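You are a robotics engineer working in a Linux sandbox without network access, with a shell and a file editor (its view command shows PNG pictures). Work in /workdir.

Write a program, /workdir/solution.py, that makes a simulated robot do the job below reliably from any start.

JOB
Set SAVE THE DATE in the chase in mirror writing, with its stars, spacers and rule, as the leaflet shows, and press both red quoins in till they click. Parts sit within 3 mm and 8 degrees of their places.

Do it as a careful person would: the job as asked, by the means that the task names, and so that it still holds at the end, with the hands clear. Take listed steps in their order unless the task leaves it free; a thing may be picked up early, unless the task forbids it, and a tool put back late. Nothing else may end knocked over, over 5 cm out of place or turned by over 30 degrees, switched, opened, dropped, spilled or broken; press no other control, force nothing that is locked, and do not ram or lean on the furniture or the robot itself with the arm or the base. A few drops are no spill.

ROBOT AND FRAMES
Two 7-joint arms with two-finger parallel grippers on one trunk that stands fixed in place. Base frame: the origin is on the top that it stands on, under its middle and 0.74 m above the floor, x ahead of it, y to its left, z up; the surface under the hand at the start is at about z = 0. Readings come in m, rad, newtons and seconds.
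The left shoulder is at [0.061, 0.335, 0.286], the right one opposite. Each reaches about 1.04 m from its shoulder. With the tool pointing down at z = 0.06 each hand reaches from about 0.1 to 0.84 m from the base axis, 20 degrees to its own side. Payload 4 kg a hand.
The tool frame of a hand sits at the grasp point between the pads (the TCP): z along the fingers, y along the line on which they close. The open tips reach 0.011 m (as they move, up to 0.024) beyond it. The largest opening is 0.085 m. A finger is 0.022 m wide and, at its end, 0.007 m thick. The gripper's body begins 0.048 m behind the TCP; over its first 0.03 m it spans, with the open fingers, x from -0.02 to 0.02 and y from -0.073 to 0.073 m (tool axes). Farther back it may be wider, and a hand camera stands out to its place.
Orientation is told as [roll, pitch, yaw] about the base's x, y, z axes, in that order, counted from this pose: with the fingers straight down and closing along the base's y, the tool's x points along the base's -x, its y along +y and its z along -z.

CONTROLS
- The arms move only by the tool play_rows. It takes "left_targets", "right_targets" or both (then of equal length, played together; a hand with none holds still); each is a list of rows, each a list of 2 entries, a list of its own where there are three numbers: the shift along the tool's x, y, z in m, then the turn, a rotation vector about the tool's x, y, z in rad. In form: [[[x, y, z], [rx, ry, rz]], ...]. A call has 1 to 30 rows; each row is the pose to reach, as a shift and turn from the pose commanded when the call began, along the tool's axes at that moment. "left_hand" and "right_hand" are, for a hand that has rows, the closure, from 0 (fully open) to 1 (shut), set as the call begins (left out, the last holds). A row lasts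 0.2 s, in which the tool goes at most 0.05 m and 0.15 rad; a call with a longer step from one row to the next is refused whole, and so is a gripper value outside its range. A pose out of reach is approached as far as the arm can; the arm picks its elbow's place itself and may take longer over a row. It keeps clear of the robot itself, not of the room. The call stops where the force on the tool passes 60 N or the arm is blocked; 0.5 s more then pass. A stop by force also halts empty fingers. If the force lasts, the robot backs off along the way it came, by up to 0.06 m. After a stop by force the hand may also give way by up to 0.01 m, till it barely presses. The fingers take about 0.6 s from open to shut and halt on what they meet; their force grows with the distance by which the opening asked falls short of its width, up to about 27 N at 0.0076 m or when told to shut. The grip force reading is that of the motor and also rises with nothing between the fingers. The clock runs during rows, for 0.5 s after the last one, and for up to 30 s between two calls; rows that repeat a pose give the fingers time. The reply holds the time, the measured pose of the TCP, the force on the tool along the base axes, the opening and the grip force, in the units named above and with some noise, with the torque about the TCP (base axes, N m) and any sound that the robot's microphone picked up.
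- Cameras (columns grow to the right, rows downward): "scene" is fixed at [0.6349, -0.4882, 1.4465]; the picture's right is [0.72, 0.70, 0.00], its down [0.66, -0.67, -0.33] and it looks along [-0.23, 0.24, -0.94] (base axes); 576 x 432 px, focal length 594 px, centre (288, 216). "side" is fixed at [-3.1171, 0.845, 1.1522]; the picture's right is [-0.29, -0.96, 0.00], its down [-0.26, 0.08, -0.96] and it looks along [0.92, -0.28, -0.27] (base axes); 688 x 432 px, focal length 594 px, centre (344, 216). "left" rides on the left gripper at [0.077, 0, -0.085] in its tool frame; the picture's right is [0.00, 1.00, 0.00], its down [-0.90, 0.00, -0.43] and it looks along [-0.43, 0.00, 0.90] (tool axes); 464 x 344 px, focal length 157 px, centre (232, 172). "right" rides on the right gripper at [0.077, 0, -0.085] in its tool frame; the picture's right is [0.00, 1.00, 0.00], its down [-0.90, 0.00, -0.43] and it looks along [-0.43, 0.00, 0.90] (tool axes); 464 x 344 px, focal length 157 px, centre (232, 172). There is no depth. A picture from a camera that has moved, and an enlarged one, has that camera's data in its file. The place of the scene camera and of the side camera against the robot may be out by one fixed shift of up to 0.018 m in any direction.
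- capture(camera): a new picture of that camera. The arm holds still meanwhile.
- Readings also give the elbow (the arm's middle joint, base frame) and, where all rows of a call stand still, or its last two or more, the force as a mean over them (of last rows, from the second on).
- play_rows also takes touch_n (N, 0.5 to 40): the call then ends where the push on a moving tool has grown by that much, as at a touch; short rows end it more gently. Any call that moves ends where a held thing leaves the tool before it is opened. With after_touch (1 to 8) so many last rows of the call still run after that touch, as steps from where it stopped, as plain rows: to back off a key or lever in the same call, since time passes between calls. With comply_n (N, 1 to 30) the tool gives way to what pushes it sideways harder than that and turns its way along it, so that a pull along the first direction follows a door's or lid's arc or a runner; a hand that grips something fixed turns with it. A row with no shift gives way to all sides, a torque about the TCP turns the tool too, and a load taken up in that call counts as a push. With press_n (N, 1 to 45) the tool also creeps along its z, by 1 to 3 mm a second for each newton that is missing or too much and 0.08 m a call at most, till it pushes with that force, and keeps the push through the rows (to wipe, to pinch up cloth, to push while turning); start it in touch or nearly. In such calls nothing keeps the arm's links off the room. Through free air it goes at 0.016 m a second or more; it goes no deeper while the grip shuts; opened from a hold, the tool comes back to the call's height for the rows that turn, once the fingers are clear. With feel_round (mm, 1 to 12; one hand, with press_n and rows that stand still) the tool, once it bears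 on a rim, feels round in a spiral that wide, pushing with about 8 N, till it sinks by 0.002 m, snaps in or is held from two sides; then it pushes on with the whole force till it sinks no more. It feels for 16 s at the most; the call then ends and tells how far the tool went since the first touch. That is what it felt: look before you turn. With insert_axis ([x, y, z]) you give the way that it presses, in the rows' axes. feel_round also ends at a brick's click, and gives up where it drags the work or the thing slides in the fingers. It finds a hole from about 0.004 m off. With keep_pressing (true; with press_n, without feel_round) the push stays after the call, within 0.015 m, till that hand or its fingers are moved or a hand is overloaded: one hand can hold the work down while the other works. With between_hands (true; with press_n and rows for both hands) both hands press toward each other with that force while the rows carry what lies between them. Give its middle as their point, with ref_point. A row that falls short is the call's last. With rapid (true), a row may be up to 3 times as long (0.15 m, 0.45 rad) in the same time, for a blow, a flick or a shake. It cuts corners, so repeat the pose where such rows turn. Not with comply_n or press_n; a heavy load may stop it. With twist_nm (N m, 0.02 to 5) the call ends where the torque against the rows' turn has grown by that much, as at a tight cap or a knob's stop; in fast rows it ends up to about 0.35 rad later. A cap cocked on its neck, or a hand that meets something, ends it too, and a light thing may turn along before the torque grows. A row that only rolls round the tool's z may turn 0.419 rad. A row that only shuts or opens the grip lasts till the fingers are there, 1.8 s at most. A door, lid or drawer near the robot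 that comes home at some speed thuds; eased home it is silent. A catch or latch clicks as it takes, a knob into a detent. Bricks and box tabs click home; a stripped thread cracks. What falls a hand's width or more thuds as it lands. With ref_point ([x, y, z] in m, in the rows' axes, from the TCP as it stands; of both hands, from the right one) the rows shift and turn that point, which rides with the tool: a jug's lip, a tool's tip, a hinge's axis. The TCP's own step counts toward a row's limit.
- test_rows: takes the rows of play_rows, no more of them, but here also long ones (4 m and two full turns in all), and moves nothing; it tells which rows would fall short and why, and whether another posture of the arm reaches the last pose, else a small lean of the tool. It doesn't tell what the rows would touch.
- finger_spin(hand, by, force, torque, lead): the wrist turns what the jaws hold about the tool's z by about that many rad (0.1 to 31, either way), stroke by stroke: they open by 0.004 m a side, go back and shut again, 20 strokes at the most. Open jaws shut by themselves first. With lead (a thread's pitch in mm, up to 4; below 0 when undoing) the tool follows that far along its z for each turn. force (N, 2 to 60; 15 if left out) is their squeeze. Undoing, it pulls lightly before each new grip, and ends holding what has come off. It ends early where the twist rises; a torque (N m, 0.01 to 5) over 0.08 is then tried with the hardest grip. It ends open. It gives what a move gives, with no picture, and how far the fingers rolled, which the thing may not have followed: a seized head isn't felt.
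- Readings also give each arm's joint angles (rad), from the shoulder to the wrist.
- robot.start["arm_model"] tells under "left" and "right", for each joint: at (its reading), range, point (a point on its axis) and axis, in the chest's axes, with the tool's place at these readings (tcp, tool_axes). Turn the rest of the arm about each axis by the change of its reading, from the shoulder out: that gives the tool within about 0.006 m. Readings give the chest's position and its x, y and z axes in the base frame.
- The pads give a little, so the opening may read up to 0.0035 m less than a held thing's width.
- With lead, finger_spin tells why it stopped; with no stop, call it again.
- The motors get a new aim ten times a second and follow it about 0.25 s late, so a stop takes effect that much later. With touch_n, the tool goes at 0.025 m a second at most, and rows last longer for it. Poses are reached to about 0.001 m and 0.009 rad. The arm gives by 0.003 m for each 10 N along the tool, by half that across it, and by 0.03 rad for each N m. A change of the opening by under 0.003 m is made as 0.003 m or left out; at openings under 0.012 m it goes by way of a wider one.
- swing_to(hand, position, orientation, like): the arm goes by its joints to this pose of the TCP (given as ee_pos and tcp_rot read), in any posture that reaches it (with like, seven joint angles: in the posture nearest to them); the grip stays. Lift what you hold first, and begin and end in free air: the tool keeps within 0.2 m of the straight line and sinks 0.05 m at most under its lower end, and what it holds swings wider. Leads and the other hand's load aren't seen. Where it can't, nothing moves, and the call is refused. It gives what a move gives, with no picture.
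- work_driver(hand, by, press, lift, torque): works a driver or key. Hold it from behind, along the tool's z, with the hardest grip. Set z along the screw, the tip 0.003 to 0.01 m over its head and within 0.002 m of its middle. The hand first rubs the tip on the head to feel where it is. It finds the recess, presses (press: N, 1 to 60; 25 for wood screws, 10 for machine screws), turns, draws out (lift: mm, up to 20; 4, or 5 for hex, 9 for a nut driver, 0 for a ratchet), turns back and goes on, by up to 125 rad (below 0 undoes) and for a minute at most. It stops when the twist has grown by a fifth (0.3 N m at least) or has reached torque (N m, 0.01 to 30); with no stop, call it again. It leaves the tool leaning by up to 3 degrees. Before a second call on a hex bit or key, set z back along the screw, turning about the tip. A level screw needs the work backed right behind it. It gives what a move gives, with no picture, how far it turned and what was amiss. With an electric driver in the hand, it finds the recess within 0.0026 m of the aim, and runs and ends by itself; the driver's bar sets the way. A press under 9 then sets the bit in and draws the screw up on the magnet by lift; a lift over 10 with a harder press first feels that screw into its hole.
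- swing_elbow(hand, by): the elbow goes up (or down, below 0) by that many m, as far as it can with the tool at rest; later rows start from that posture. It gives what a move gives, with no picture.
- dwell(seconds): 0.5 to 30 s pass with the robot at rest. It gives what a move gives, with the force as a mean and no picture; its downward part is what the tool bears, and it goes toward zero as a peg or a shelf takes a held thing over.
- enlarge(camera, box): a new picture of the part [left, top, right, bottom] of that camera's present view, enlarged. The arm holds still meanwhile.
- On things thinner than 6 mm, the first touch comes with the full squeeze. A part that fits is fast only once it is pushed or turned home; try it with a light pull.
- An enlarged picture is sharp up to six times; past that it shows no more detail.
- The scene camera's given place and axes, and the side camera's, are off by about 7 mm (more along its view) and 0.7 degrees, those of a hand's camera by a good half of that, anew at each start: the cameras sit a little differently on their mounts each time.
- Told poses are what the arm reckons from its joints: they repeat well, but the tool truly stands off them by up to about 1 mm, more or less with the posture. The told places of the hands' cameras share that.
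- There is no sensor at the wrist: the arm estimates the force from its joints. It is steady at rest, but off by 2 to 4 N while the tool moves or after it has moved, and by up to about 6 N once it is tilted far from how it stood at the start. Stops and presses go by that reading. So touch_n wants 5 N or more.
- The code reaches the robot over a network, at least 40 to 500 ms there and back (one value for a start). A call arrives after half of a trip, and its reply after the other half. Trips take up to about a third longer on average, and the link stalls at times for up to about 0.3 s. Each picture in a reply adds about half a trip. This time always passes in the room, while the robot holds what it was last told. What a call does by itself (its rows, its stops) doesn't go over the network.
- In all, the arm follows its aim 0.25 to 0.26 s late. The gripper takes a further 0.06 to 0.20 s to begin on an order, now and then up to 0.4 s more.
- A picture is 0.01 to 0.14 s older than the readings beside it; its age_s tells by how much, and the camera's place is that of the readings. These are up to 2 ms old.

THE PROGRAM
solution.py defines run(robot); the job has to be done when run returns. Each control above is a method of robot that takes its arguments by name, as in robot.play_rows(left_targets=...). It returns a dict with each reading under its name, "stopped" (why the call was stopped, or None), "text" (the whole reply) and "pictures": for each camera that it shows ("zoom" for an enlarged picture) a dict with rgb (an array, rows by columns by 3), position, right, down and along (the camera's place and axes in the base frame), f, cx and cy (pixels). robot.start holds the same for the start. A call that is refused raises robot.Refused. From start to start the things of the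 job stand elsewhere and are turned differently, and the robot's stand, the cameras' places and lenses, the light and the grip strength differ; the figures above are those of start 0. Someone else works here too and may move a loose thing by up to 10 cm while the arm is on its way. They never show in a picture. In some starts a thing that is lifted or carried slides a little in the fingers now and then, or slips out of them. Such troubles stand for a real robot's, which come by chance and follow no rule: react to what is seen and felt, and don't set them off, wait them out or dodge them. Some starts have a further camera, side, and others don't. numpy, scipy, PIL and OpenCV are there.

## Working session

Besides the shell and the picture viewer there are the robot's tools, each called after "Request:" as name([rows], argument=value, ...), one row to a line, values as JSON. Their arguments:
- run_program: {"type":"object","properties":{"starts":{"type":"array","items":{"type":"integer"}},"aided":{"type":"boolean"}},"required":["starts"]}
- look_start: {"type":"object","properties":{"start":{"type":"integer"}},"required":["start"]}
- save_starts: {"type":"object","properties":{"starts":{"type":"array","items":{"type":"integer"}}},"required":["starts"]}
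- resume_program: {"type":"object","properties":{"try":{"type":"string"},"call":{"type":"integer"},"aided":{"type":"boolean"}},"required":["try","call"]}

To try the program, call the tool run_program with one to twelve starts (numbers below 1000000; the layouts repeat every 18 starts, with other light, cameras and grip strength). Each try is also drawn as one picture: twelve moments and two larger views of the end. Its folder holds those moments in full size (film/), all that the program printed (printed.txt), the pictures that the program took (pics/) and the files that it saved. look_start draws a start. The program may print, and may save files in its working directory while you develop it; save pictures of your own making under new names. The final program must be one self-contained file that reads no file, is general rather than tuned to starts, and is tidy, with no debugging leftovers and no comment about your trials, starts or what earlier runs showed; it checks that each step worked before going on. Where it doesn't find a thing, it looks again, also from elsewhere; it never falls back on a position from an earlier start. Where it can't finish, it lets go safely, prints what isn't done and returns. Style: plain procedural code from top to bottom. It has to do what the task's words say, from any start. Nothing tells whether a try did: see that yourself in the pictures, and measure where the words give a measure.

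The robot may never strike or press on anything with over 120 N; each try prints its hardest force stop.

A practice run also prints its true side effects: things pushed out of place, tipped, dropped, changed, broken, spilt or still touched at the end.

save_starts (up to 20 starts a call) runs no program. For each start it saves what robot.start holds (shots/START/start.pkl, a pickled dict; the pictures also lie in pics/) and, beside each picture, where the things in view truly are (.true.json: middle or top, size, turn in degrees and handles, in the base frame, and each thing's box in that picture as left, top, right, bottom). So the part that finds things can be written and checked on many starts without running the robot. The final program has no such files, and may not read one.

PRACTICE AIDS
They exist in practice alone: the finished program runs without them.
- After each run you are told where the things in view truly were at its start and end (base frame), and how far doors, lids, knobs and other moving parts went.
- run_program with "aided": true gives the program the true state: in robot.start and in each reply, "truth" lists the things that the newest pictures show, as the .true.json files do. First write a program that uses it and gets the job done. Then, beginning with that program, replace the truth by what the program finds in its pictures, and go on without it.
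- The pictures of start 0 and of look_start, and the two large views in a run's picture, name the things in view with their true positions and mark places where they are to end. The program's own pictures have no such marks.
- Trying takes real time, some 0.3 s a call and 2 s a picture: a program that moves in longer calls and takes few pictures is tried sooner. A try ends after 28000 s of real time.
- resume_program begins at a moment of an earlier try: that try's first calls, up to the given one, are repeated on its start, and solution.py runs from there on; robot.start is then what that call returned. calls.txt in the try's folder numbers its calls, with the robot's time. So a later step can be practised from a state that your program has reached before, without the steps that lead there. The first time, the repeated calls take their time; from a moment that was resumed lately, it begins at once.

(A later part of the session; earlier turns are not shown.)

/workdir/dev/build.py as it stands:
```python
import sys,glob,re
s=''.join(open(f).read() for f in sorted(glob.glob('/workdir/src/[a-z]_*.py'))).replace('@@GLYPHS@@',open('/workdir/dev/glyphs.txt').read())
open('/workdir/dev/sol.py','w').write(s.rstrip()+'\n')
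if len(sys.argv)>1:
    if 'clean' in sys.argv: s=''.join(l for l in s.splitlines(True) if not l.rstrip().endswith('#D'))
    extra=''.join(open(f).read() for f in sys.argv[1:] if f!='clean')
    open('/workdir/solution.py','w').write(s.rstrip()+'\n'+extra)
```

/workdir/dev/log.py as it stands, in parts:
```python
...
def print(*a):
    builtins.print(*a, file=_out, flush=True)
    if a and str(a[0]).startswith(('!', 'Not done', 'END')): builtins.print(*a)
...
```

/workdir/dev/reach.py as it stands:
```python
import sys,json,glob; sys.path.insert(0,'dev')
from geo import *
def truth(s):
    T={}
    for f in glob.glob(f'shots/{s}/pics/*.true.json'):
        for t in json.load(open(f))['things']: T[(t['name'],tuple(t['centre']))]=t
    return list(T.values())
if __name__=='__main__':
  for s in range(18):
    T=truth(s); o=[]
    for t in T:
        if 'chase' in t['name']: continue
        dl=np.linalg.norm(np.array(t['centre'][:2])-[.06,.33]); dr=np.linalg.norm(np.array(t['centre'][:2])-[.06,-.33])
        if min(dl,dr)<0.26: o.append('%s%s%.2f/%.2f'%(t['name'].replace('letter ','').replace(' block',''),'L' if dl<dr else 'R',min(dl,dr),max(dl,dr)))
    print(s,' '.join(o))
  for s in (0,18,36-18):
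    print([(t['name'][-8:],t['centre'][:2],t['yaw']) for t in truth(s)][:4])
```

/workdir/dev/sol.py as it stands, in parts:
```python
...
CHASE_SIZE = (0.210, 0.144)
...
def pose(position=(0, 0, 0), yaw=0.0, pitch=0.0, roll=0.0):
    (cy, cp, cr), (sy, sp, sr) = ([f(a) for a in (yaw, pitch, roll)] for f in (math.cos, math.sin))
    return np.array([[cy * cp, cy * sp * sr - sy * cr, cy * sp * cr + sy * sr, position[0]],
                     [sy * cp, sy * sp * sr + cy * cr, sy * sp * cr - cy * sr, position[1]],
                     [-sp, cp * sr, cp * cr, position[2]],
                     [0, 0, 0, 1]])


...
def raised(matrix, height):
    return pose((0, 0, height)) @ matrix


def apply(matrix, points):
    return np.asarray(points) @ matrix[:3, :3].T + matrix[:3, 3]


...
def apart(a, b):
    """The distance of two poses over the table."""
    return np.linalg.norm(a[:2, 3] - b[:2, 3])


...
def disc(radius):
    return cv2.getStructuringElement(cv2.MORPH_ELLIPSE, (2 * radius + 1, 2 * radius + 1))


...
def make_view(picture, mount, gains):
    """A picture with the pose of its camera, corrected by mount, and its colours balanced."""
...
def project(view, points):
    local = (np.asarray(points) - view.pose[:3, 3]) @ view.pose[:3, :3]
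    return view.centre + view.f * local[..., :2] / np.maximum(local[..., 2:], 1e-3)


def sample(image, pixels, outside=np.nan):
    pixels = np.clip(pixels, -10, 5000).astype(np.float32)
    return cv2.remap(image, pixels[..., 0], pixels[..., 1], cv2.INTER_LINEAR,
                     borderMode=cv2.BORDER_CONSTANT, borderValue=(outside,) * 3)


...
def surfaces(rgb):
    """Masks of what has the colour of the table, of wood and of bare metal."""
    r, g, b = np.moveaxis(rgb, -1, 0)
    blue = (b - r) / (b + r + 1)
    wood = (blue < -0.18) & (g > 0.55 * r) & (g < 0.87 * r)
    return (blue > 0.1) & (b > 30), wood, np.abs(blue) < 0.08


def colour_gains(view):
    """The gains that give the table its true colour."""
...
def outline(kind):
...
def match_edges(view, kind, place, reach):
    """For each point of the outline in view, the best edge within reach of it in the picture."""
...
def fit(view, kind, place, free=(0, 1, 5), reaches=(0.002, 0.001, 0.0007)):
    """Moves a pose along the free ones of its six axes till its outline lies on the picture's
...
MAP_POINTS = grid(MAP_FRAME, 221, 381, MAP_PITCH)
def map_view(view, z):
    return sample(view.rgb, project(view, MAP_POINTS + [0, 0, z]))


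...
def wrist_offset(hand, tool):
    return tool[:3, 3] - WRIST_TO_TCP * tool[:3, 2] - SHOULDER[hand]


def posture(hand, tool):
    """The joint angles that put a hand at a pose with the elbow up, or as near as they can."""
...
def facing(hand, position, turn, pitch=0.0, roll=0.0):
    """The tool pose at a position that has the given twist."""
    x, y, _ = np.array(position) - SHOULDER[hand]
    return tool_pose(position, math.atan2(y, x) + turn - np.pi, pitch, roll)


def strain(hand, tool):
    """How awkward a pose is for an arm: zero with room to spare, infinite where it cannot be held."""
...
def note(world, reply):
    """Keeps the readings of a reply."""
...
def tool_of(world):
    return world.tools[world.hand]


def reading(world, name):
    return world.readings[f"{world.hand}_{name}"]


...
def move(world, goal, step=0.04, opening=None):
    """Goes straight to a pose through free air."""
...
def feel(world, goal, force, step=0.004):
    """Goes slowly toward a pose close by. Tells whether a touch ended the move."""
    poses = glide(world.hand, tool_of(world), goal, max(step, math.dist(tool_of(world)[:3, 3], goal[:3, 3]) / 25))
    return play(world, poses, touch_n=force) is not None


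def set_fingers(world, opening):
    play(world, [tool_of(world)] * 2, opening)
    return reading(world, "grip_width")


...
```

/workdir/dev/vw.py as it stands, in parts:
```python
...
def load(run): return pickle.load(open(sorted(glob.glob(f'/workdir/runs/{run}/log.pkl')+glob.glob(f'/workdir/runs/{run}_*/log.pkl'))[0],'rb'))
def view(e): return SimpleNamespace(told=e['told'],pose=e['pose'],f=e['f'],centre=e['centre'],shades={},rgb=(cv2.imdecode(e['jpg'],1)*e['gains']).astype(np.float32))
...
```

Request:
resume_program(try="011_start10", call=349)

```text
start 10: the program ran to its end; ended at 564 s after 23 calls; force stops 0; side effects: type quoin0 is still touched; picture: runs/012_start10/film.png
truly, at the start (base frame, m): type chase middle [0.332, -0.022, 0.009], turned -89.0 degrees; letter s block middle [0.304, -0.324, 0.017], turned -65.0 degrees; letter a block middle [0.318, 0.332, 0.017], turned -106.0 degrees; letter v block middle [0.416, 0.226, 0.017], turned -116.0 degrees; letter e block middle [0.439, 0.279, 0.017], turned -113.0 degrees; spacer block middle [0.219, -0.3, 0.015], turned -55.0 degrees; letter t block middle [0.329, -0.376, 0.017], turned -70.0 degrees; letter h block middle [0.354, -0.428, 0.017], turned -64.0 degrees; letter e block middle [0.388, -0.347, 0.017], turned -65.0 degrees; spacer block middle [0.356, 0.253, 0.015], turned -115.0 degrees; star block middle [0.402, 0.359, 0.017], turned -109.0 degrees; letter d block middle [0.338, -0.243, 0.017], turned -73.0 degrees; letter a block middle [0.379, 0.306, 0.017], turned -119.0 degrees; letter t block middle [0.295, -0.457, 0.017], turned -58.0 degrees; letter e block middle [0.272, 0.226, 0.017], turned -120.0 degrees; star block middle [0.279, -0.271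, 0.017], turned -56.0 degrees
truly, at the end (base frame, m): type chase middle [0.333, -0.024, 0.009], turned -90.0 degrees; letter s block middle [0.375, -0.105, 0.02], turned -90.0 degrees; letter a block middle [0.375, -0.086, 0.02], turned -90.0 degrees; letter v block middle [0.375, -0.063, 0.02], turned -90.0 degrees; letter e block middle [0.375, -0.042, 0.02], turned -90.0 degrees; spacer block middle [0.291, 0.041, 0.018], turned -90.0 degrees; letter t block middle [0.375, -0.006, 0.02], turned -90.0 degrees; letter h block middle [0.375, 0.017, 0.02], turned -89.0 degrees; letter e block middle [0.291, 0.0, 0.02], turned -90.0 degrees; spacer block middle [0.375, -0.024, 0.018], turned -90.0 degrees; star block middle [0.291, 0.021, 0.02], turned -90.0 degrees; letter d block middle [0.291, -0.064, 0.02], turned -90.0 degrees; letter a block middle [0.291, -0.042, 0.02], turned -90.0 degrees; letter t block middle [0.291, -0.02, 0.02], turned -90.0 degrees; letter e block middle [0.375, 0.038, 0.02], turned -89.0 degrees; star block middle [0.291, -0.086, 0.02], turned -90.0 degrees
', "right joints allow a turn about the tool's z of", 'pictures', 'arm_model'])
1 z 12.9 [-0.5, 2.5, 2.5] 0.0252 ["right joints allow a turn about the tool's z of: [4.538, -3.142]"]
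2 z 11.1 [0.0, 3.4, 1.5] 0.0252 ["right joints allow a turn about the tool's z of: [4.538, -3.142]"]
3 z 10.6 [1.1, 1.8, 0.7] 0.0252 ["right joints allow a turn about the tool's z of: [4.538, -3.142]"]
4 z 9.4 [0.6, 1.1, -0.7] 0.0252 ["right joints allow a turn about the tool's z of: [4.538, -3.142]"]
5 z 8.5 [1.6, 2.3, 0.4] 0.0252 ["right joints allow a turn about the tool's z of: [4.538, -3.142]"]
6 z 6.7 [0.1, -0.3, 1.0] 0.0252 ["right joints allow a turn about the tool's z of: [4.538, -3.142]"]
7 z 6.8 [0.1, -0.6, 0.7] 0.0252 ["right joints allow a turn about the tool's z of: [4.538, -3.142]"]
8 z 6.2 [-1.5, -0.6, 1.4] 0.0252 ["right joints allow a turn about the tool's z of: [4.538, -3.142]"]
9 z 4.2 [-0.8, 1.0, 1.7] 0.0252 ["right joints allow a turn about the tool's z of: [4.538, -3.142]"]
10 z 3.2 [-0.8, 2.5, 1.2] 0.0252 ["right joints allow a turn about the tool's z of: [4.538, -3.142]"]
11 z 3.0 [-0.9, 3.4, 0.4] 0.0252 ["right joints allow a turn about the tool's z of: [4.538, -3.142]"]
12 z 2.2 [-2.5, 2.4, 2.8] 0.0252 ["right joints allow a turn about the tool's z of: [4.538, -3.142]"]
13 z 2.1 [-2.9, 3.0, 5.5] 0.0252 ["right joints allow a turn about the tool's z of: [4.538, -3.142]"]
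14 z 2.0 [-4.0, 2.2, 8.5] 0.0252 ["right joints allow a turn about the tool's z of: [4.538, -3.142]"]
15 z 1.9 [-4.5, 1.0, 15.7] 0.0252 ["right joints allow a turn about the tool's z of: [4.538, -3.142]"]
16 z 1.0 [-6.3, 1.4, 21.5] 0.0252 ["right joints allow a turn about the tool's z of: [4.538, -3.142]", 'heard: snap']
17 z -0.2 [-8.0, 2.2, 27.7] 0.0252 ["right joints allow a turn about the tool's z of: [4.538, -3.142]"]
18 z -2.5 [-10.4, 1.7, 30.7] 0.0256 ["right joints allow a turn about the tool's z of: [4.538, -3.142]"]
back z -2.5 [-9.3, 4.4, 26.2] 0.0256 ["right joints allow a turn about the tool's z of: [4.538, -3.142]"]
('pull', 1) z -2.5 [-8.9, 8.0, 18.2] 0.0256 ["right joints allow a turn about the tool's z of: [4.538, -3.142]"]
('pull', 2) z -2.5 [-7.3, 9.7, 10.2] 0.0252 ["right joints allow a turn about the tool's z of: [4.538, -3.142]"]
('pull', 3) z -2.3 [-4.7, 9.5, 0.2] 0.0252 ["right joints allow a turn about the tool's z of: [4.538, -3.142]", 'heard: pop']
('pull', 4) z 2.3 [-0.8, 5.2, -2.1] 0.0252 ["right joints allow a turn about the tool's z of: [4.538, -3.142]"]
```

```bash
cd /workdir && cat > dev/x_q1.py <<'E'

def said(world):
    keys=('left','right','clock','chest','head')
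    return [l[:60] for l in world.readings['text'].splitlines() if not l.startswith(keys)]
def run(robot):
    world = SimpleNamespace(robot=robot, hand='right', tools={})
    note(world, robot.start)
    z0 = tool_of(world)[2,3]-0.0135
    def rep(t): print(t, f"z {(tool_of(world)[2,3]-z0)*1000:.1f}", reading(world,'wrist_force'), reading(world,'grip_width'), said(world))
    start=tool_of(world)
    feel(world, raised(start,-0.0155), 7, 0.002); rep('low')
    set_fingers(world, 0.033); rep('open')
    move(world, raised(start, 0.01)); set_fingers(world, 0); rep('shut')
    for f in (10,14,18,22,26,30,35):
        move(world, raised(start, -0.0135+0.008+0.006))
        feel(world, raised(start,-0.0135+0.008-0.014), f, 0.001); rep(f)
    move(world, raised(start, 0.03)); rep('up')
    set_fingers(world, 0.04)
    robot.enlarge(camera='right', box=[170,120,290,210])
E
python3 dev/build.py dev/x_q1.py
```

```text
(no output)
```

Request:
resume_program(try="011_start10", call=349)

```text
start 10: the program crashed; ended at 574 s after 17 calls; force stops 0; side effects: type quoin0 is still touched; picture: runs/013_start10/film.png
truly, at the start (base frame, m): type chase middle [0.332, -0.022, 0.009], turned -89.0 degrees; letter s block middle [0.304, -0.324, 0.017], turned -65.0 degrees; letter a block middle [0.318, 0.332, 0.017], turned -106.0 degrees; letter v block middle [0.416, 0.226, 0.017], turned -116.0 degrees; letter e block middle [0.439, 0.279, 0.017], turned -113.0 degrees; spacer block middle [0.219, -0.3, 0.015], turned -55.0 degrees; letter t block middle [0.329, -0.376, 0.017], turned -70.0 degrees; letter h block middle [0.354, -0.428, 0.017], turned -64.0 degrees; letter e block middle [0.388, -0.347, 0.017], turned -65.0 degrees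; spacer block middle [0.356, 0.253, 0.015], turned -115.0 degrees; star block middle [0.402, 0.359, 0.017], turned -109.0 degrees; letter d block middle [0.338, -0.243, 0.017], turned -73.0 degrees; letter a block middle [0.379, 0.306, 0.017], turned -119.0 degrees; letter t block middle [0.295, -0.457, 0.017], turned -58.0 degrees; letter e block middle [0.272, 0.226, 0.017], turned -120.0 degrees; star block middle [0.279, -0.271, 0.017], turned -56.0 degrees
truly, at the end (base frame, m): type chase middle [0.332, -0.022, 0.009], turned -89.0 degrees; letter s block middle [0.376, -0.103, 0.02], turned -89.0 degrees; letter a block middle [0.375, -0.084, 0.02], turned -89.0 degrees; letter v block middle [0.375, -0.061, 0.02], turned -89.0 degrees; letter e block middle [0.374, -0.039, 0.02], turned -89.0 degrees; spacer block middle [0.289, 0.042, 0.018], turned -89.0 degrees; letter t block middle [0.374, -0.003, 0.02], turned -89.0 degrees; letter h block middle [0.374, 0.019, 0.02], turned -89.0 degrees; letter e block middle [0.29, 0.001, 0.02], turned -89.0 degrees; spacer block middle [0.374, -0.022, 0.018], turned -89.0 degrees; star block middle [0.289, 0.022, 0.02], turned -89.0 degrees; letter d block middle [0.291, -0.063, 0.02], turned -89.0 degrees; letter a block middle [0.29, -0.041, 0.02], turned -89.0 degrees; letter t block middle [0.291, -0.019, 0.02], turned -89.0 degrees; letter e block middle [0.373, 0.041, 0.02], turned -89.0 degrees; star block middle [0.291, -0.085, 0.02], turned -89.0 degrees
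low z 2.2 [0.0, 1.8, 1.2] 0.0252 ['stopped in row 8 (right hand): the force on the tool changed']
open z 1.8 [-0.9, -0.3, -0.1] 0.0331 []
shut z 23.8 [-0.1, 0.1, -0.4] 0.0 []
10 z 8.6 [0.2, -0.3, 1.7] 0.0 ['stopped in row 13 (right hand): the force on the tool change']
14 z 9.0 [0.4, -0.1, 2.0] 0.0 ['stopped in row 13 (right hand): the force on the tool change']
18 z 7.8 [-0.1, -1.1, 2.4] 0.0 ['heard: snap', 'stopped in row 17 (right hand): the force on the tool change']
22 z 7.8 [0.8, -1.3, 1.4] 0.0 ['stopped in row 19 (right hand): the force on the tool change']
26 z 7.7 [-0.7, -0.4, 1.8] 0.0 ['stopped in row 20 (right hand): the force on the tool change']
30 z 7.7 [-5.4, -7.0, 25.9] 0.0 []
Traceback (most recent call last):
  File "solution.py", line 1249, in run
    move(world, raised(start, -0.0135+0.008+0.006))
    ~~~~^^^^^^^^^^^^^^^^^^^^^^^^^^^^^^^^^^^^^^^^^^^
  File "solution.py", line 617, in move
    raise Mishap(stopped or "the arm falls short")
<run_path>.Mishap: the arm falls short
```

```bash
cd /workdir && grep -n -B8 -A6 'falls short' runs/011_start5/log.txt | cut -c1-170 | head -70; echo ======; grep -n -B12 -A10 'fingers met' runs/011_start8/log.txt | cut -c1-170 | head -60; grep -h '^!' runs/011*/log.txt | cut -c1-100 | sed 's/at [0-9.]*//' | sort | uniq -c
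```

```text
167-  tilted [[0.0, -0.4, -0.3], [0.0, -13.2, 2.0]] support 0.85
168-  held [[0.0, -0.4, -0.3], [0.0, 0.0, 2.0]] support 0.86 in tool y -0.04
169-  mouth [[-0.6, 0.1, 0.5], [-0.0, 3.0, 6.5]]
170-  down False [[-0.9, 0.1, -0.3], [0.0, 5.0, -2.5]] F [2.6, 0.9, 4.3]
171-  slid False [[-0.1, 0.5, -0.4], [0.0, 2.0, -2.5]] F [5.0, 2.7, 1.9]
172-    [pic 50 check]
173-  check [[0.0, 0.5, 0.0], [0.0, 0.0, -6.0]] support 0.93
174-spacer: right cost 0.68 lean 0.00 turn 0.0 relay False clock 344.8
175:! mishap at 357.9: the arm falls short
176-   travel right [0.31  0.115 0.21 ] sag -0.000 q [1.03, 0.555, -0.042, 1.422, 0.023, 1.164, 0.693]
177-    [pic 51 scan]
178-spacer: right cost 0.00 lean 0.00 turn 0.0 relay False clock 359.6
179-   travel right [0.365 0.138 0.082] sag 0.001 q [0.974, 0.813, -0.028, 1.388, 0.023, 0.944, 0.801]
180-    [pic 52 sight]
181-! mishap at 362.3: the spacer is not where it was
182-   travel left [0.306 0.126 0.21 ] sag 0.000 q [0.688, 0.152, -0.005, 2.037, 0.009, 0.953, -0.908]
183-    [pic 53 scan]
184-spacer: right cost 0.20 lean 0.00 turn 0.0 relay False clock 372.7
185:! mishap at 382.5: the arm falls short
186-   travel right [0.31  0.116 0.21 ] sag 0.001 q [1.018, 0.557, -0.058, 1.419, 0.028, 1.162, 0.684]
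187-    [pic 54 scan]
188-spacer: right cost 0.15 lean 0.00 turn 3.1 relay False clock 384.0
189-   travel right [0.334 0.238 0.082] sag 0.001 q [1.11, 0.969, -0.024, 1.044, 0.024, 1.129, 0.634]
190-    [pic 55 sight]
191-! mishap at 387.0: the spacer is not where it was
192:! mishap at 391.2: the arm falls short
193-   travel right [0.316 0.119 0.21 ] sag 0.039 q [1.587, 0.709, 0.976, 1.424, -0.59, 1.318, 1.185]
194-    [pic 56 scan]
195-spacer: right cost 0.15 lean 0.00 turn 3.1 relay False clock 394.9
196-   travel right [0.366 0.13  0.082] sag 0.006 q [1.169, 0.812, 0.333, 1.426, -0.297, 0.955, 1.037]
197-    [pic 57 sight]
198-! mishap at 397.6: the spacer is not where it was
======
46-    [pic 18 check]
47-  check [[0.0, -0.5, 0.0], [0.0, 0.0, -6.1]] support 0.93
48-A: right cost 0.99 lean 0.00 turn 0.0 relay False clock 114.7
49-   travel right [0.213 0.341 0.082] sag -0.001 q [1.335, 1.136, -0.03, 0.661, 0.026, 1.339, 0.162]
50-    [pic 19 sight]
51-! mishap at 128.6: the A is not where it was
52-   travel right [0.21  0.282 0.21 ] sag -0.001 q [1.311, 0.855, -0.047, 0.852, 0.035, 1.431, 0.171]
53-    [pic 20 scan]
54-A: right cost 3.51 lean 0.00 turn 0.0 relay False clock 130.9
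55-   travel right [0.242 0.328 0.082] sag 0.002 q [1.293, 1.124, -0.017, 0.698, 0.016, 1.325, 0.213]
56-    [pic 21 sight]
57-  seen A off [-0.2  0.7 -0. ] turn 0.1
58:! mishap at 137.3: the fingers met something above the A
59-   travel right [0.24 0.27 0.21] sag 0.001 q [1.257, 0.848, -0.04, 0.866, 0.026, 1.428, 0.227]
60-    [pic 22 scan]
61-A: right cost 2.89 lean 0.00 turn 0.0 relay False clock 142.2
62-   travel right [0.283 0.33  0.082] sag 0.001 q [1.244, 1.169, 0.005, 0.59, -0.002, 1.379, 0.063]
63-    [pic 23 sight]
64-  seen A off [-0.6  0.1 -0. ] turn -0.2
65-  gripped 0.0255 err [[1.5, -1.1, -5.5], [3.0, 5.0, -6.7]]
66-   travel right [ 0.331 -0.048  0.087] sag 0.000 q [0.712, 0.518, -0.126, 1.997, 0.106, 0.632, 0.813]
67-    [pic 24 locate_chase]
68-  chase off [1.04 1.28] turn -0.31 support 0.43
      2 ! Traceback (most recent call last):
      2 ! mishap : something is in the way of the quoin
      1 ! mishap : stopped in row 4 (left hand): the held thing left the tool; the commanded pose is
      1 ! mishap : stopped in row 8 (left hand): the held thing left the tool; the commanded pose is
      1 ! mishap : the A is not where it was
      1 ! mishap : the E is not seen in the fingers
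      3 ! mishap : the arm falls short
      1 ! mishap : the fingers met something above the A
     11 ! mishap : the quoin is not where it was
      8 ! mishap : the spacer is not where it was
      1 ! mishap : the star is not seen in the fingers
```

```bash
cd /workdir && python3 dev/vw.py 011_start8 '19|20|21|22|23' 3 1.0
```

```text
(no output)
```

View /workdir/v/a.png

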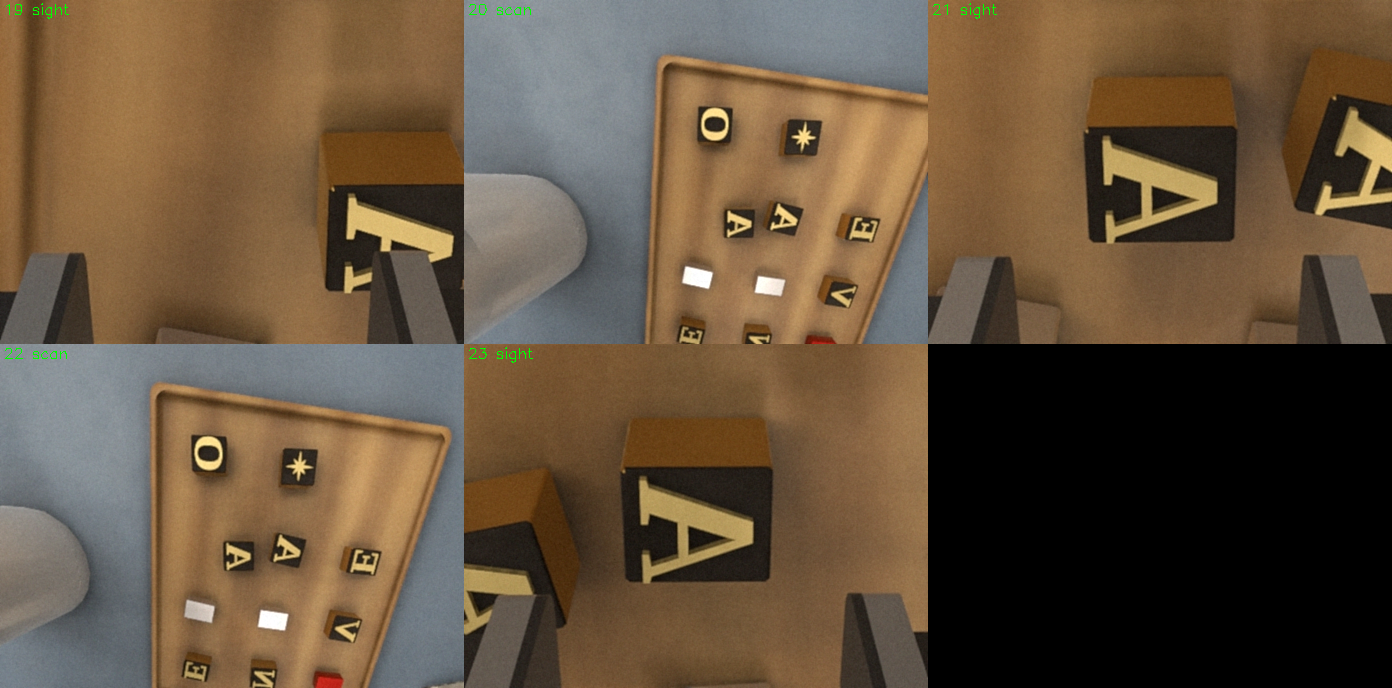

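```bash
cd /workdir && python3 dev/build.py && cat > dev/t8.py <<'E'
import sys; sys.path.insert(0,'dev')
from sol import *
from vw import *
for p in [(0.35,0.25,0.48),(0.33,0.40,0.55),(0.38,0.40,0.52),(0.40,0.38,0.52)]:
    t=facing('left',p,1.3); print(p,np.round(posture('left',t),2),np.linalg.norm(wrist_offset('left',t)),strain('left',t))
def backing(view, place):
    points, targets, normals, scale, good = match_edges(view, "chase", place, 0.001)
    miss=((project(view, apply(place, points)) - targets) * normals).sum(axis=1) * scale
    ok=good&(np.abs(miss)<np.maximum(0.0004,0.5*scale))
    ends=np.abs(np.abs(points[:,0])-CHASE_SIZE[0]/2)<1e-4
    sides=np.abs(np.abs(points[:,1])-CHASE_SIZE[1]/2)<1e-4
    return ok[ends].sum(),ends.sum(),ok[sides].sum(),sides.sum(),ok[~ends&~sides].sum(),(~ends&~sides).sum()
rng=np.random.default_rng(0)
for run in ['011_start1','011_start5','011_start8','011_start10']:
    L=load(run); out=[];bad=[]
    for i,e in enumerate(L):
        if e['tag']=='locate_chase':
            v=view(e); f,s=fit(v,'chase',e['chase'],reaches=(0.008,0.004,0.002,0.001)); out.append(backing(v,f))
            for d in ([0.025,0,0],[-0.025,0,0],[0,0.021,0],[0,-0.03,0]):
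                f2,s=fit(v,'chase',e['chase']@pose(d),reaches=(0.008,0.004,0.002,0.001))
                if apart(f,f2)>0.003: bad.append(backing(v,f2))
    out=np.array(out);bad=np.array(bad)
    print(run,'good min',out.min(0),'ends',sorted(out[:,0])[:4],'sides',sorted(out[:,2])[:4]); print('  bad min(ends,sides) top',sorted(np.minimum(bad[:,0],bad[:,2]))[-8:])
E
python3 dev/t8.py; python3 dev/vw.py 011_start5 'locate_chase' 4 0.7
```

```text
(0.35, 0.25, 0.48) [ 0.27 -0.01  0.    1.31  0.    1.84 -1.3 ] 0.5865255748899617 0
(0.33, 0.4, 0.55) [-0.25  0.01  0.    1.06  0.    2.08 -1.3 ] 0.6377321146061253 inf
(0.38, 0.4, 0.52) [-0.22  0.09  0.    1.07  0.    1.98 -1.3 ] 0.6345803731600907 inf
(0.4, 0.38, 0.52) [-0.15  0.13  0.    1.03  0.    1.98 -1.3 ] 0.6430336305357599 inf
011_start1 good min [ 34  72  50 170   0   0] ends [np.int64(34), np.int64(35), np.int64(38), np.int64(38)] sides [np.int64(50), np.int64(52), np.int64(71), np.int64(80)]
  bad min(ends,sides) top [np.int64(40), np.int64(41), np.int64(44), np.int64(45), np.int64(62), np.int64(64), np.int64(74), np.int64(76)]
011_start5 good min [ 21  72  52 167   0   0] ends [np.int64(21), np.int64(34), np.int64(43), np.int64(72)] sides [np.int64(52), np.int64(65), np.int64(73), np.int64(94)]
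  bad min(ends,sides) top [np.int64(18), np.int64(27), np.int64(32), np.int64(43), np.int64(51), np.int64(51), np.int64(56), np.int64(56)]
011_start8 good min [ 11  72  56 154   0   0] ends [np.int64(11), np.int64(18), np.int64(19), np.int64(25)] sides [np.int64(56), np.int64(98), np.int64(106), np.int64(107)]
  bad min(ends,sides) top [np.int64(38), np.int64(39), np.int64(41), np.int64(45), np.int64(48), np.int64(51), np.int64(56), np.int64(59)]
011_start10 good min [ 23  72  88 160   0   0] ends [np.int64(23), np.int64(34), np.int64(36), np.int64(38)] sides [np.int64(88), np.int64(96), np.int64(100), np.int64(105)]
  bad min(ends,sides) top [np.int64(28), np.int64(30), np.int64(34), np.int64(37), np.int64(42), np.int64(43), np.int64(46), np.int64(57)]
```

View /workdir/v/a.png

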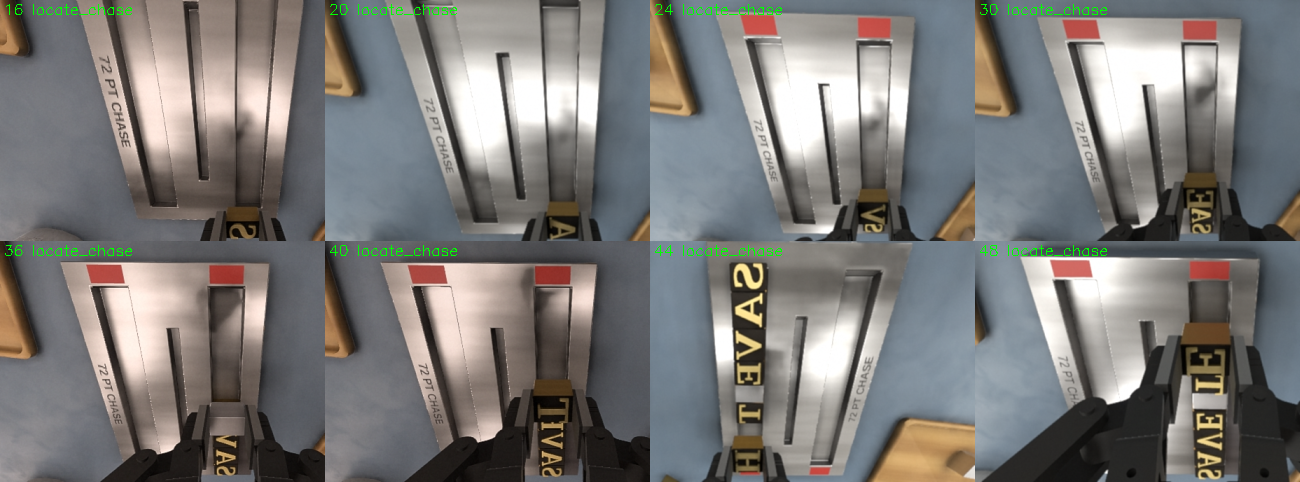

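```bash
cd /workdir && cat > dev/t8.py <<'E'
import sys; sys.path.insert(0,'dev')
from sol import *
from vw import *
def backing(view, place):
    _, points, tangents = outline("chase")[0]
    inward = np.cross([0, 0, 1], tangents)
    rgb=cv2.GaussianBlur(view.rgb,(0,0),0.7)
    band = sample(rgb, project(view, apply(place, [points + 0.003 * inward, points - 0.003 * inward])))
    table, wood, metal = surfaces(band)
    blue=(band[...,2]-band[...,0])/(band[...,2]+band[...,0]+1)
    ok = (blue[1]-blue[0]>0.06)&(np.abs(blue[0])<0.1)
    ends = np.abs(tangents[:, 1]) > 0.5
    return ok[ends].sum(), ok[~ends].sum(), (table[0]&ends).sum(), (table[0]&~ends).sum()
for run in ['011_start1','011_start5','011_start8','011_start10']:
    L=load(run); out=[];bad=[]
    for i,e in enumerate(L):
        if e['tag']=='locate_chase':
            v=view(e); f,s=fit(v,'chase',e['chase'],reaches=(0.008,0.004,0.002,0.001)); out.append(backing(v,f)+(i,))
            for d in ([0.025,0,0],[-0.025,0,0],[0,0.021,0],[0,-0.03,0],[0.05,0.0,0],[-0.012,0,0]):
                f2,s=fit(v,'chase',e['chase']@pose(d),reaches=(0.008,0.004,0.002,0.001))
                if apart(f,f2)>0.003: bad.append(backing(v,f2)+(i,round(apart(f,f2)*1000)))
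    out=np.array(out);bad=np.array(bad)
    print(run,'good worst',out[np.argsort(out[:,:2].min(1))[:4]].tolist(), out[:,2:4].max(0)); print('  bad top',bad[np.argsort(-bad[:,:2].min(1))[:6]].tolist())
E
python3 dev/t8.py
```

```text
011_start1 good worst [[34, 170, 0, 0, 16], [35, 177, 0, 0, 20], [35, 178, 0, 0, 52], [38, 170, 0, 0, 48]] [0 0]
  bad top [[62, 12, 7, 99, 64, 16], [12, 170, 0, 8, 60, 19], [62, 11, 9, 52, 40, 16], [62, 10, 8, 62, 36, 16], [65, 10, 9, 39, 44, 16], [54, 9, 8, 81, 28, 16]]
011_start5 good worst [[32, 193, 0, 0, 44], [35, 167, 0, 0, 16], [35, 186, 0, 0, 20], [59, 180, 0, 0, 30]] [0 0]
  bad top [[58, 15, 9, 68, 36, 16], [59, 14, 9, 60, 40, 16], [23, 9, 8, 93, 44, 16], [54, 7, 7, 88, 30, 16], [69, 6, 7, 48, 48, 16], [73, 6, 7, 99, 24, 16]]
011_start8 good worst [[21, 167, 0, 0, 48], [22, 169, 0, 0, 78], [23, 186, 0, 0, 44], [30, 177, 0, 0, 81]] [0 0]
  bad top [[16, 169, 34, 4, 78, 9], [77, 13, 8, 83, 40, 16], [11, 107, 0, 0, 93, 46], [75, 11, 20, 36, 52, 32], [10, 168, 0, 4, 81, 28], [10, 109, 0, 0, 96, 44]]
011_start10 good worst [[24, 171, 0, 0, 79], [31, 161, 0, 0, 87], [36, 171, 0, 0, 16], [37, 185, 0, 0, 75]] [0 0]
  bad top [[18, 173, 36, 4, 79, 9], [13, 158, 0, 0, 83, 29], [61, 11, 17, 42, 44, 21], [11, 150, 0, 5, 67, 30], [87, 10, 8, 58, 24, 16], [77, 9, 8, 80, 32, 16]]
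```

```bash
cd /workdir && cat dev/t5.py; cat > dev/t9.py <<'E'
import sys; sys.path.insert(0,'dev')
from sol import *
import pickle
for s in range(18):
    st=pickle.load(open(f'shots/{s}/start.pkl','rb'))
    v=make_view(st['pictures']['scene'],np.eye(4),1); g=colour_gains(v); v=make_view(st['pictures']['scene'],np.eye(4),g)
    m=map_view(v,0); t=surfaces(m)[0]; t=cv2.morphologyEx(t.astype(np.uint8),cv2.MORPH_OPEN,disc(3))>0
    lab,n=ndimage.label(cv2.morphologyEx(t.astype(np.uint8),cv2.MORPH_CLOSE,disc(8))); t=lab==np.argmax(np.bincount(lab[lab>0]))
    sel=(MAP_POINTS[...,0]>0.2)&(MAP_POINTS[...,0]<0.45); seen=np.isfinite(m[...,0])&sel
    p=MAP_POINTS[t&sel]; q=MAP_POINTS[seen]
    print(s,'table y',p[:,1].min().round(2),p[:,1].max().round(2),'seen',q[:,1].min().round(2),q[:,1].max().round(2),'x',MAP_POINTS[t][:,0].min().round(2),MAP_POINTS[t][:,0].max().round(2),'elbows',st['left_elbow'][1],st['right_elbow'][1])
E
python3 dev/t9.py
```

```text
import sys,pickle,time; sys.path.insert(0,'dev')
from sol import *
from reach import truth
for s in (0,1,2):
    d=pickle.load(open(f'shots/{s}/start.pkl','rb'))
    for h in SIDE:
        r=d[h+'_tcp_rot']; t=tool_pose(d[h+'_ee_pos'],r[2],r[1],r[0]); print(h,np.round(posture(h,t),2),d[h+'_joint angles'],round(twist(h,t),2))
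FL=pose(yaw=np.pi)
def grip(flip,lean): return tool_pose((0,0,0.017),flip*np.pi,lean)
leans=np.arange(-7,8)*0.05
for s in range(18):
    T=truth(s); ch=[t for t in T if 'chase' in t['name']][0]; C=pose((*ch['centre'][:2],0.018),np.radians(ch['yaw']))
    B=[(t['name'].replace('letter ','').replace(' block',''),pose((*t['centre'][:2],0.0255),np.radians(t['yaw']))) for t in T if 'chase' not in t['name']]
    B=[(k.upper() if len(k)==1 else k,p) for k,p in B]
    out=[]; mx=0
    for y,kinds in ROWS:
        x=CHANNEL_END
        for k in kinds+('quoin',):
            D=C@pose((x-WIDTH[k]/2,y,0.0105)); x-=WIDTH[k]
            dl=min([abs(l) for h in SIDE for f in (0,1) for l in leans if strain(h,D@grip(f,l))<9 and strain(h,raised(D@grip(f,l),.035))<9] or [9]); mx=max(mx,dl)
            best=(np.inf,)
            for i,(kk,P) in enumerate(B):
                if kk!=k: continue
                for h in SIDE:
                  for f in (0,1):
                    for g in ((0,1) if k=='spacer' else (0,)):
                      for l in leans:
                        G=grip(f,l); DD=D@(FL if g else np.eye(4))
                        c=10*abs(l)+max(strain(h,P@G),strain(h,raised(P@G,.035)))+max(strain(h,DD@G),strain(h,raised(DD@G,.035)))
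                        if c<best[0]: best=(c,i,h,l)
            if not any(kk==k for kk,P in B): continue
            if best[0]==np.inf: out.append(k+':RELAY'); B.pop([kk for kk,P in B].index(k))
            else:
                B.pop(best[1])
                if abs(best[3])>0.01: out.append('%s:%s%.2f'%(k,best[2][0],abs(best[3])))
    print(s,'destlean %.2f'%mx,' '.join(out))
0 table y -0.75 0.48 seen -0.76 0.76 x -0.1 0.78 elbows 0.293 -0.5259
1 table y -0.64 0.56 seen -0.76 0.76 x -0.1 0.74 elbows 0.4591 -0.3411
2 table y -0.76 0.59 seen -0.76 0.76 x -0.1 0.7 elbows 0.2608 -0.2141
3 table y -0.48 0.76 seen -0.76 0.76 x -0.1 0.68 elbows 0.333 -0.1918
4 table y -0.62 0.63 seen -0.76 0.76 x -0.1 0.74 elbows 0.4973 -0.276
5 table y -0.42 0.76 seen -0.73 0.76 x -0.06 0.72 elbows 0.3609 -0.1911
6 table y -0.54 0.65 seen -0.76 0.76 x -0.1 0.73 elbows 0.3378 -0.2009
7 table y -0.5 0.72 seen -0.76 0.76 x -0.1 0.72 elbows 0.51 -0.2731
8 table y -0.54 0.63 seen -0.76 0.76 x -0.1 0.69 elbows 0.261 -0.2249
9 table y 0.25 0.76 seen -0.76 0.76 x -0.1 0.69 elbows 0.507 -0.329
10 table y -0.62 0.58 seen -0.76 0.76 x -0.1 0.78 elbows 0.3741 -0.301
11 table y -0.58 0.55 seen -0.58 0.71 x -0.1 0.78 elbows 0.4658 -0.3321
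12 table y -0.58 0.62 seen -0.76 0.76 x -0.06 0.73 elbows 0.3889 -0.231
13 table y 0.0 0.76 seen -0.76 0.76 x -0.1 0.62 elbows 0.4929 -0.2739
14 table y -0.36 0.76 seen -0.76 0.76 x -0.1 0.74 elbows 0.327 -0.2009
15 table y -0.54 0.65 seen -0.76 0.76 x -0.06 0.74 elbows 0.351 -0.2279
16 table y -0.24 0.54 seen -0.76 0.76 x -0.1 0.71 elbows 0.506 -0.262
17 table y -0.66 0.65 seen -0.76 0.76 x -0.04 0.78 elbows 0.3889 -0.2981
```

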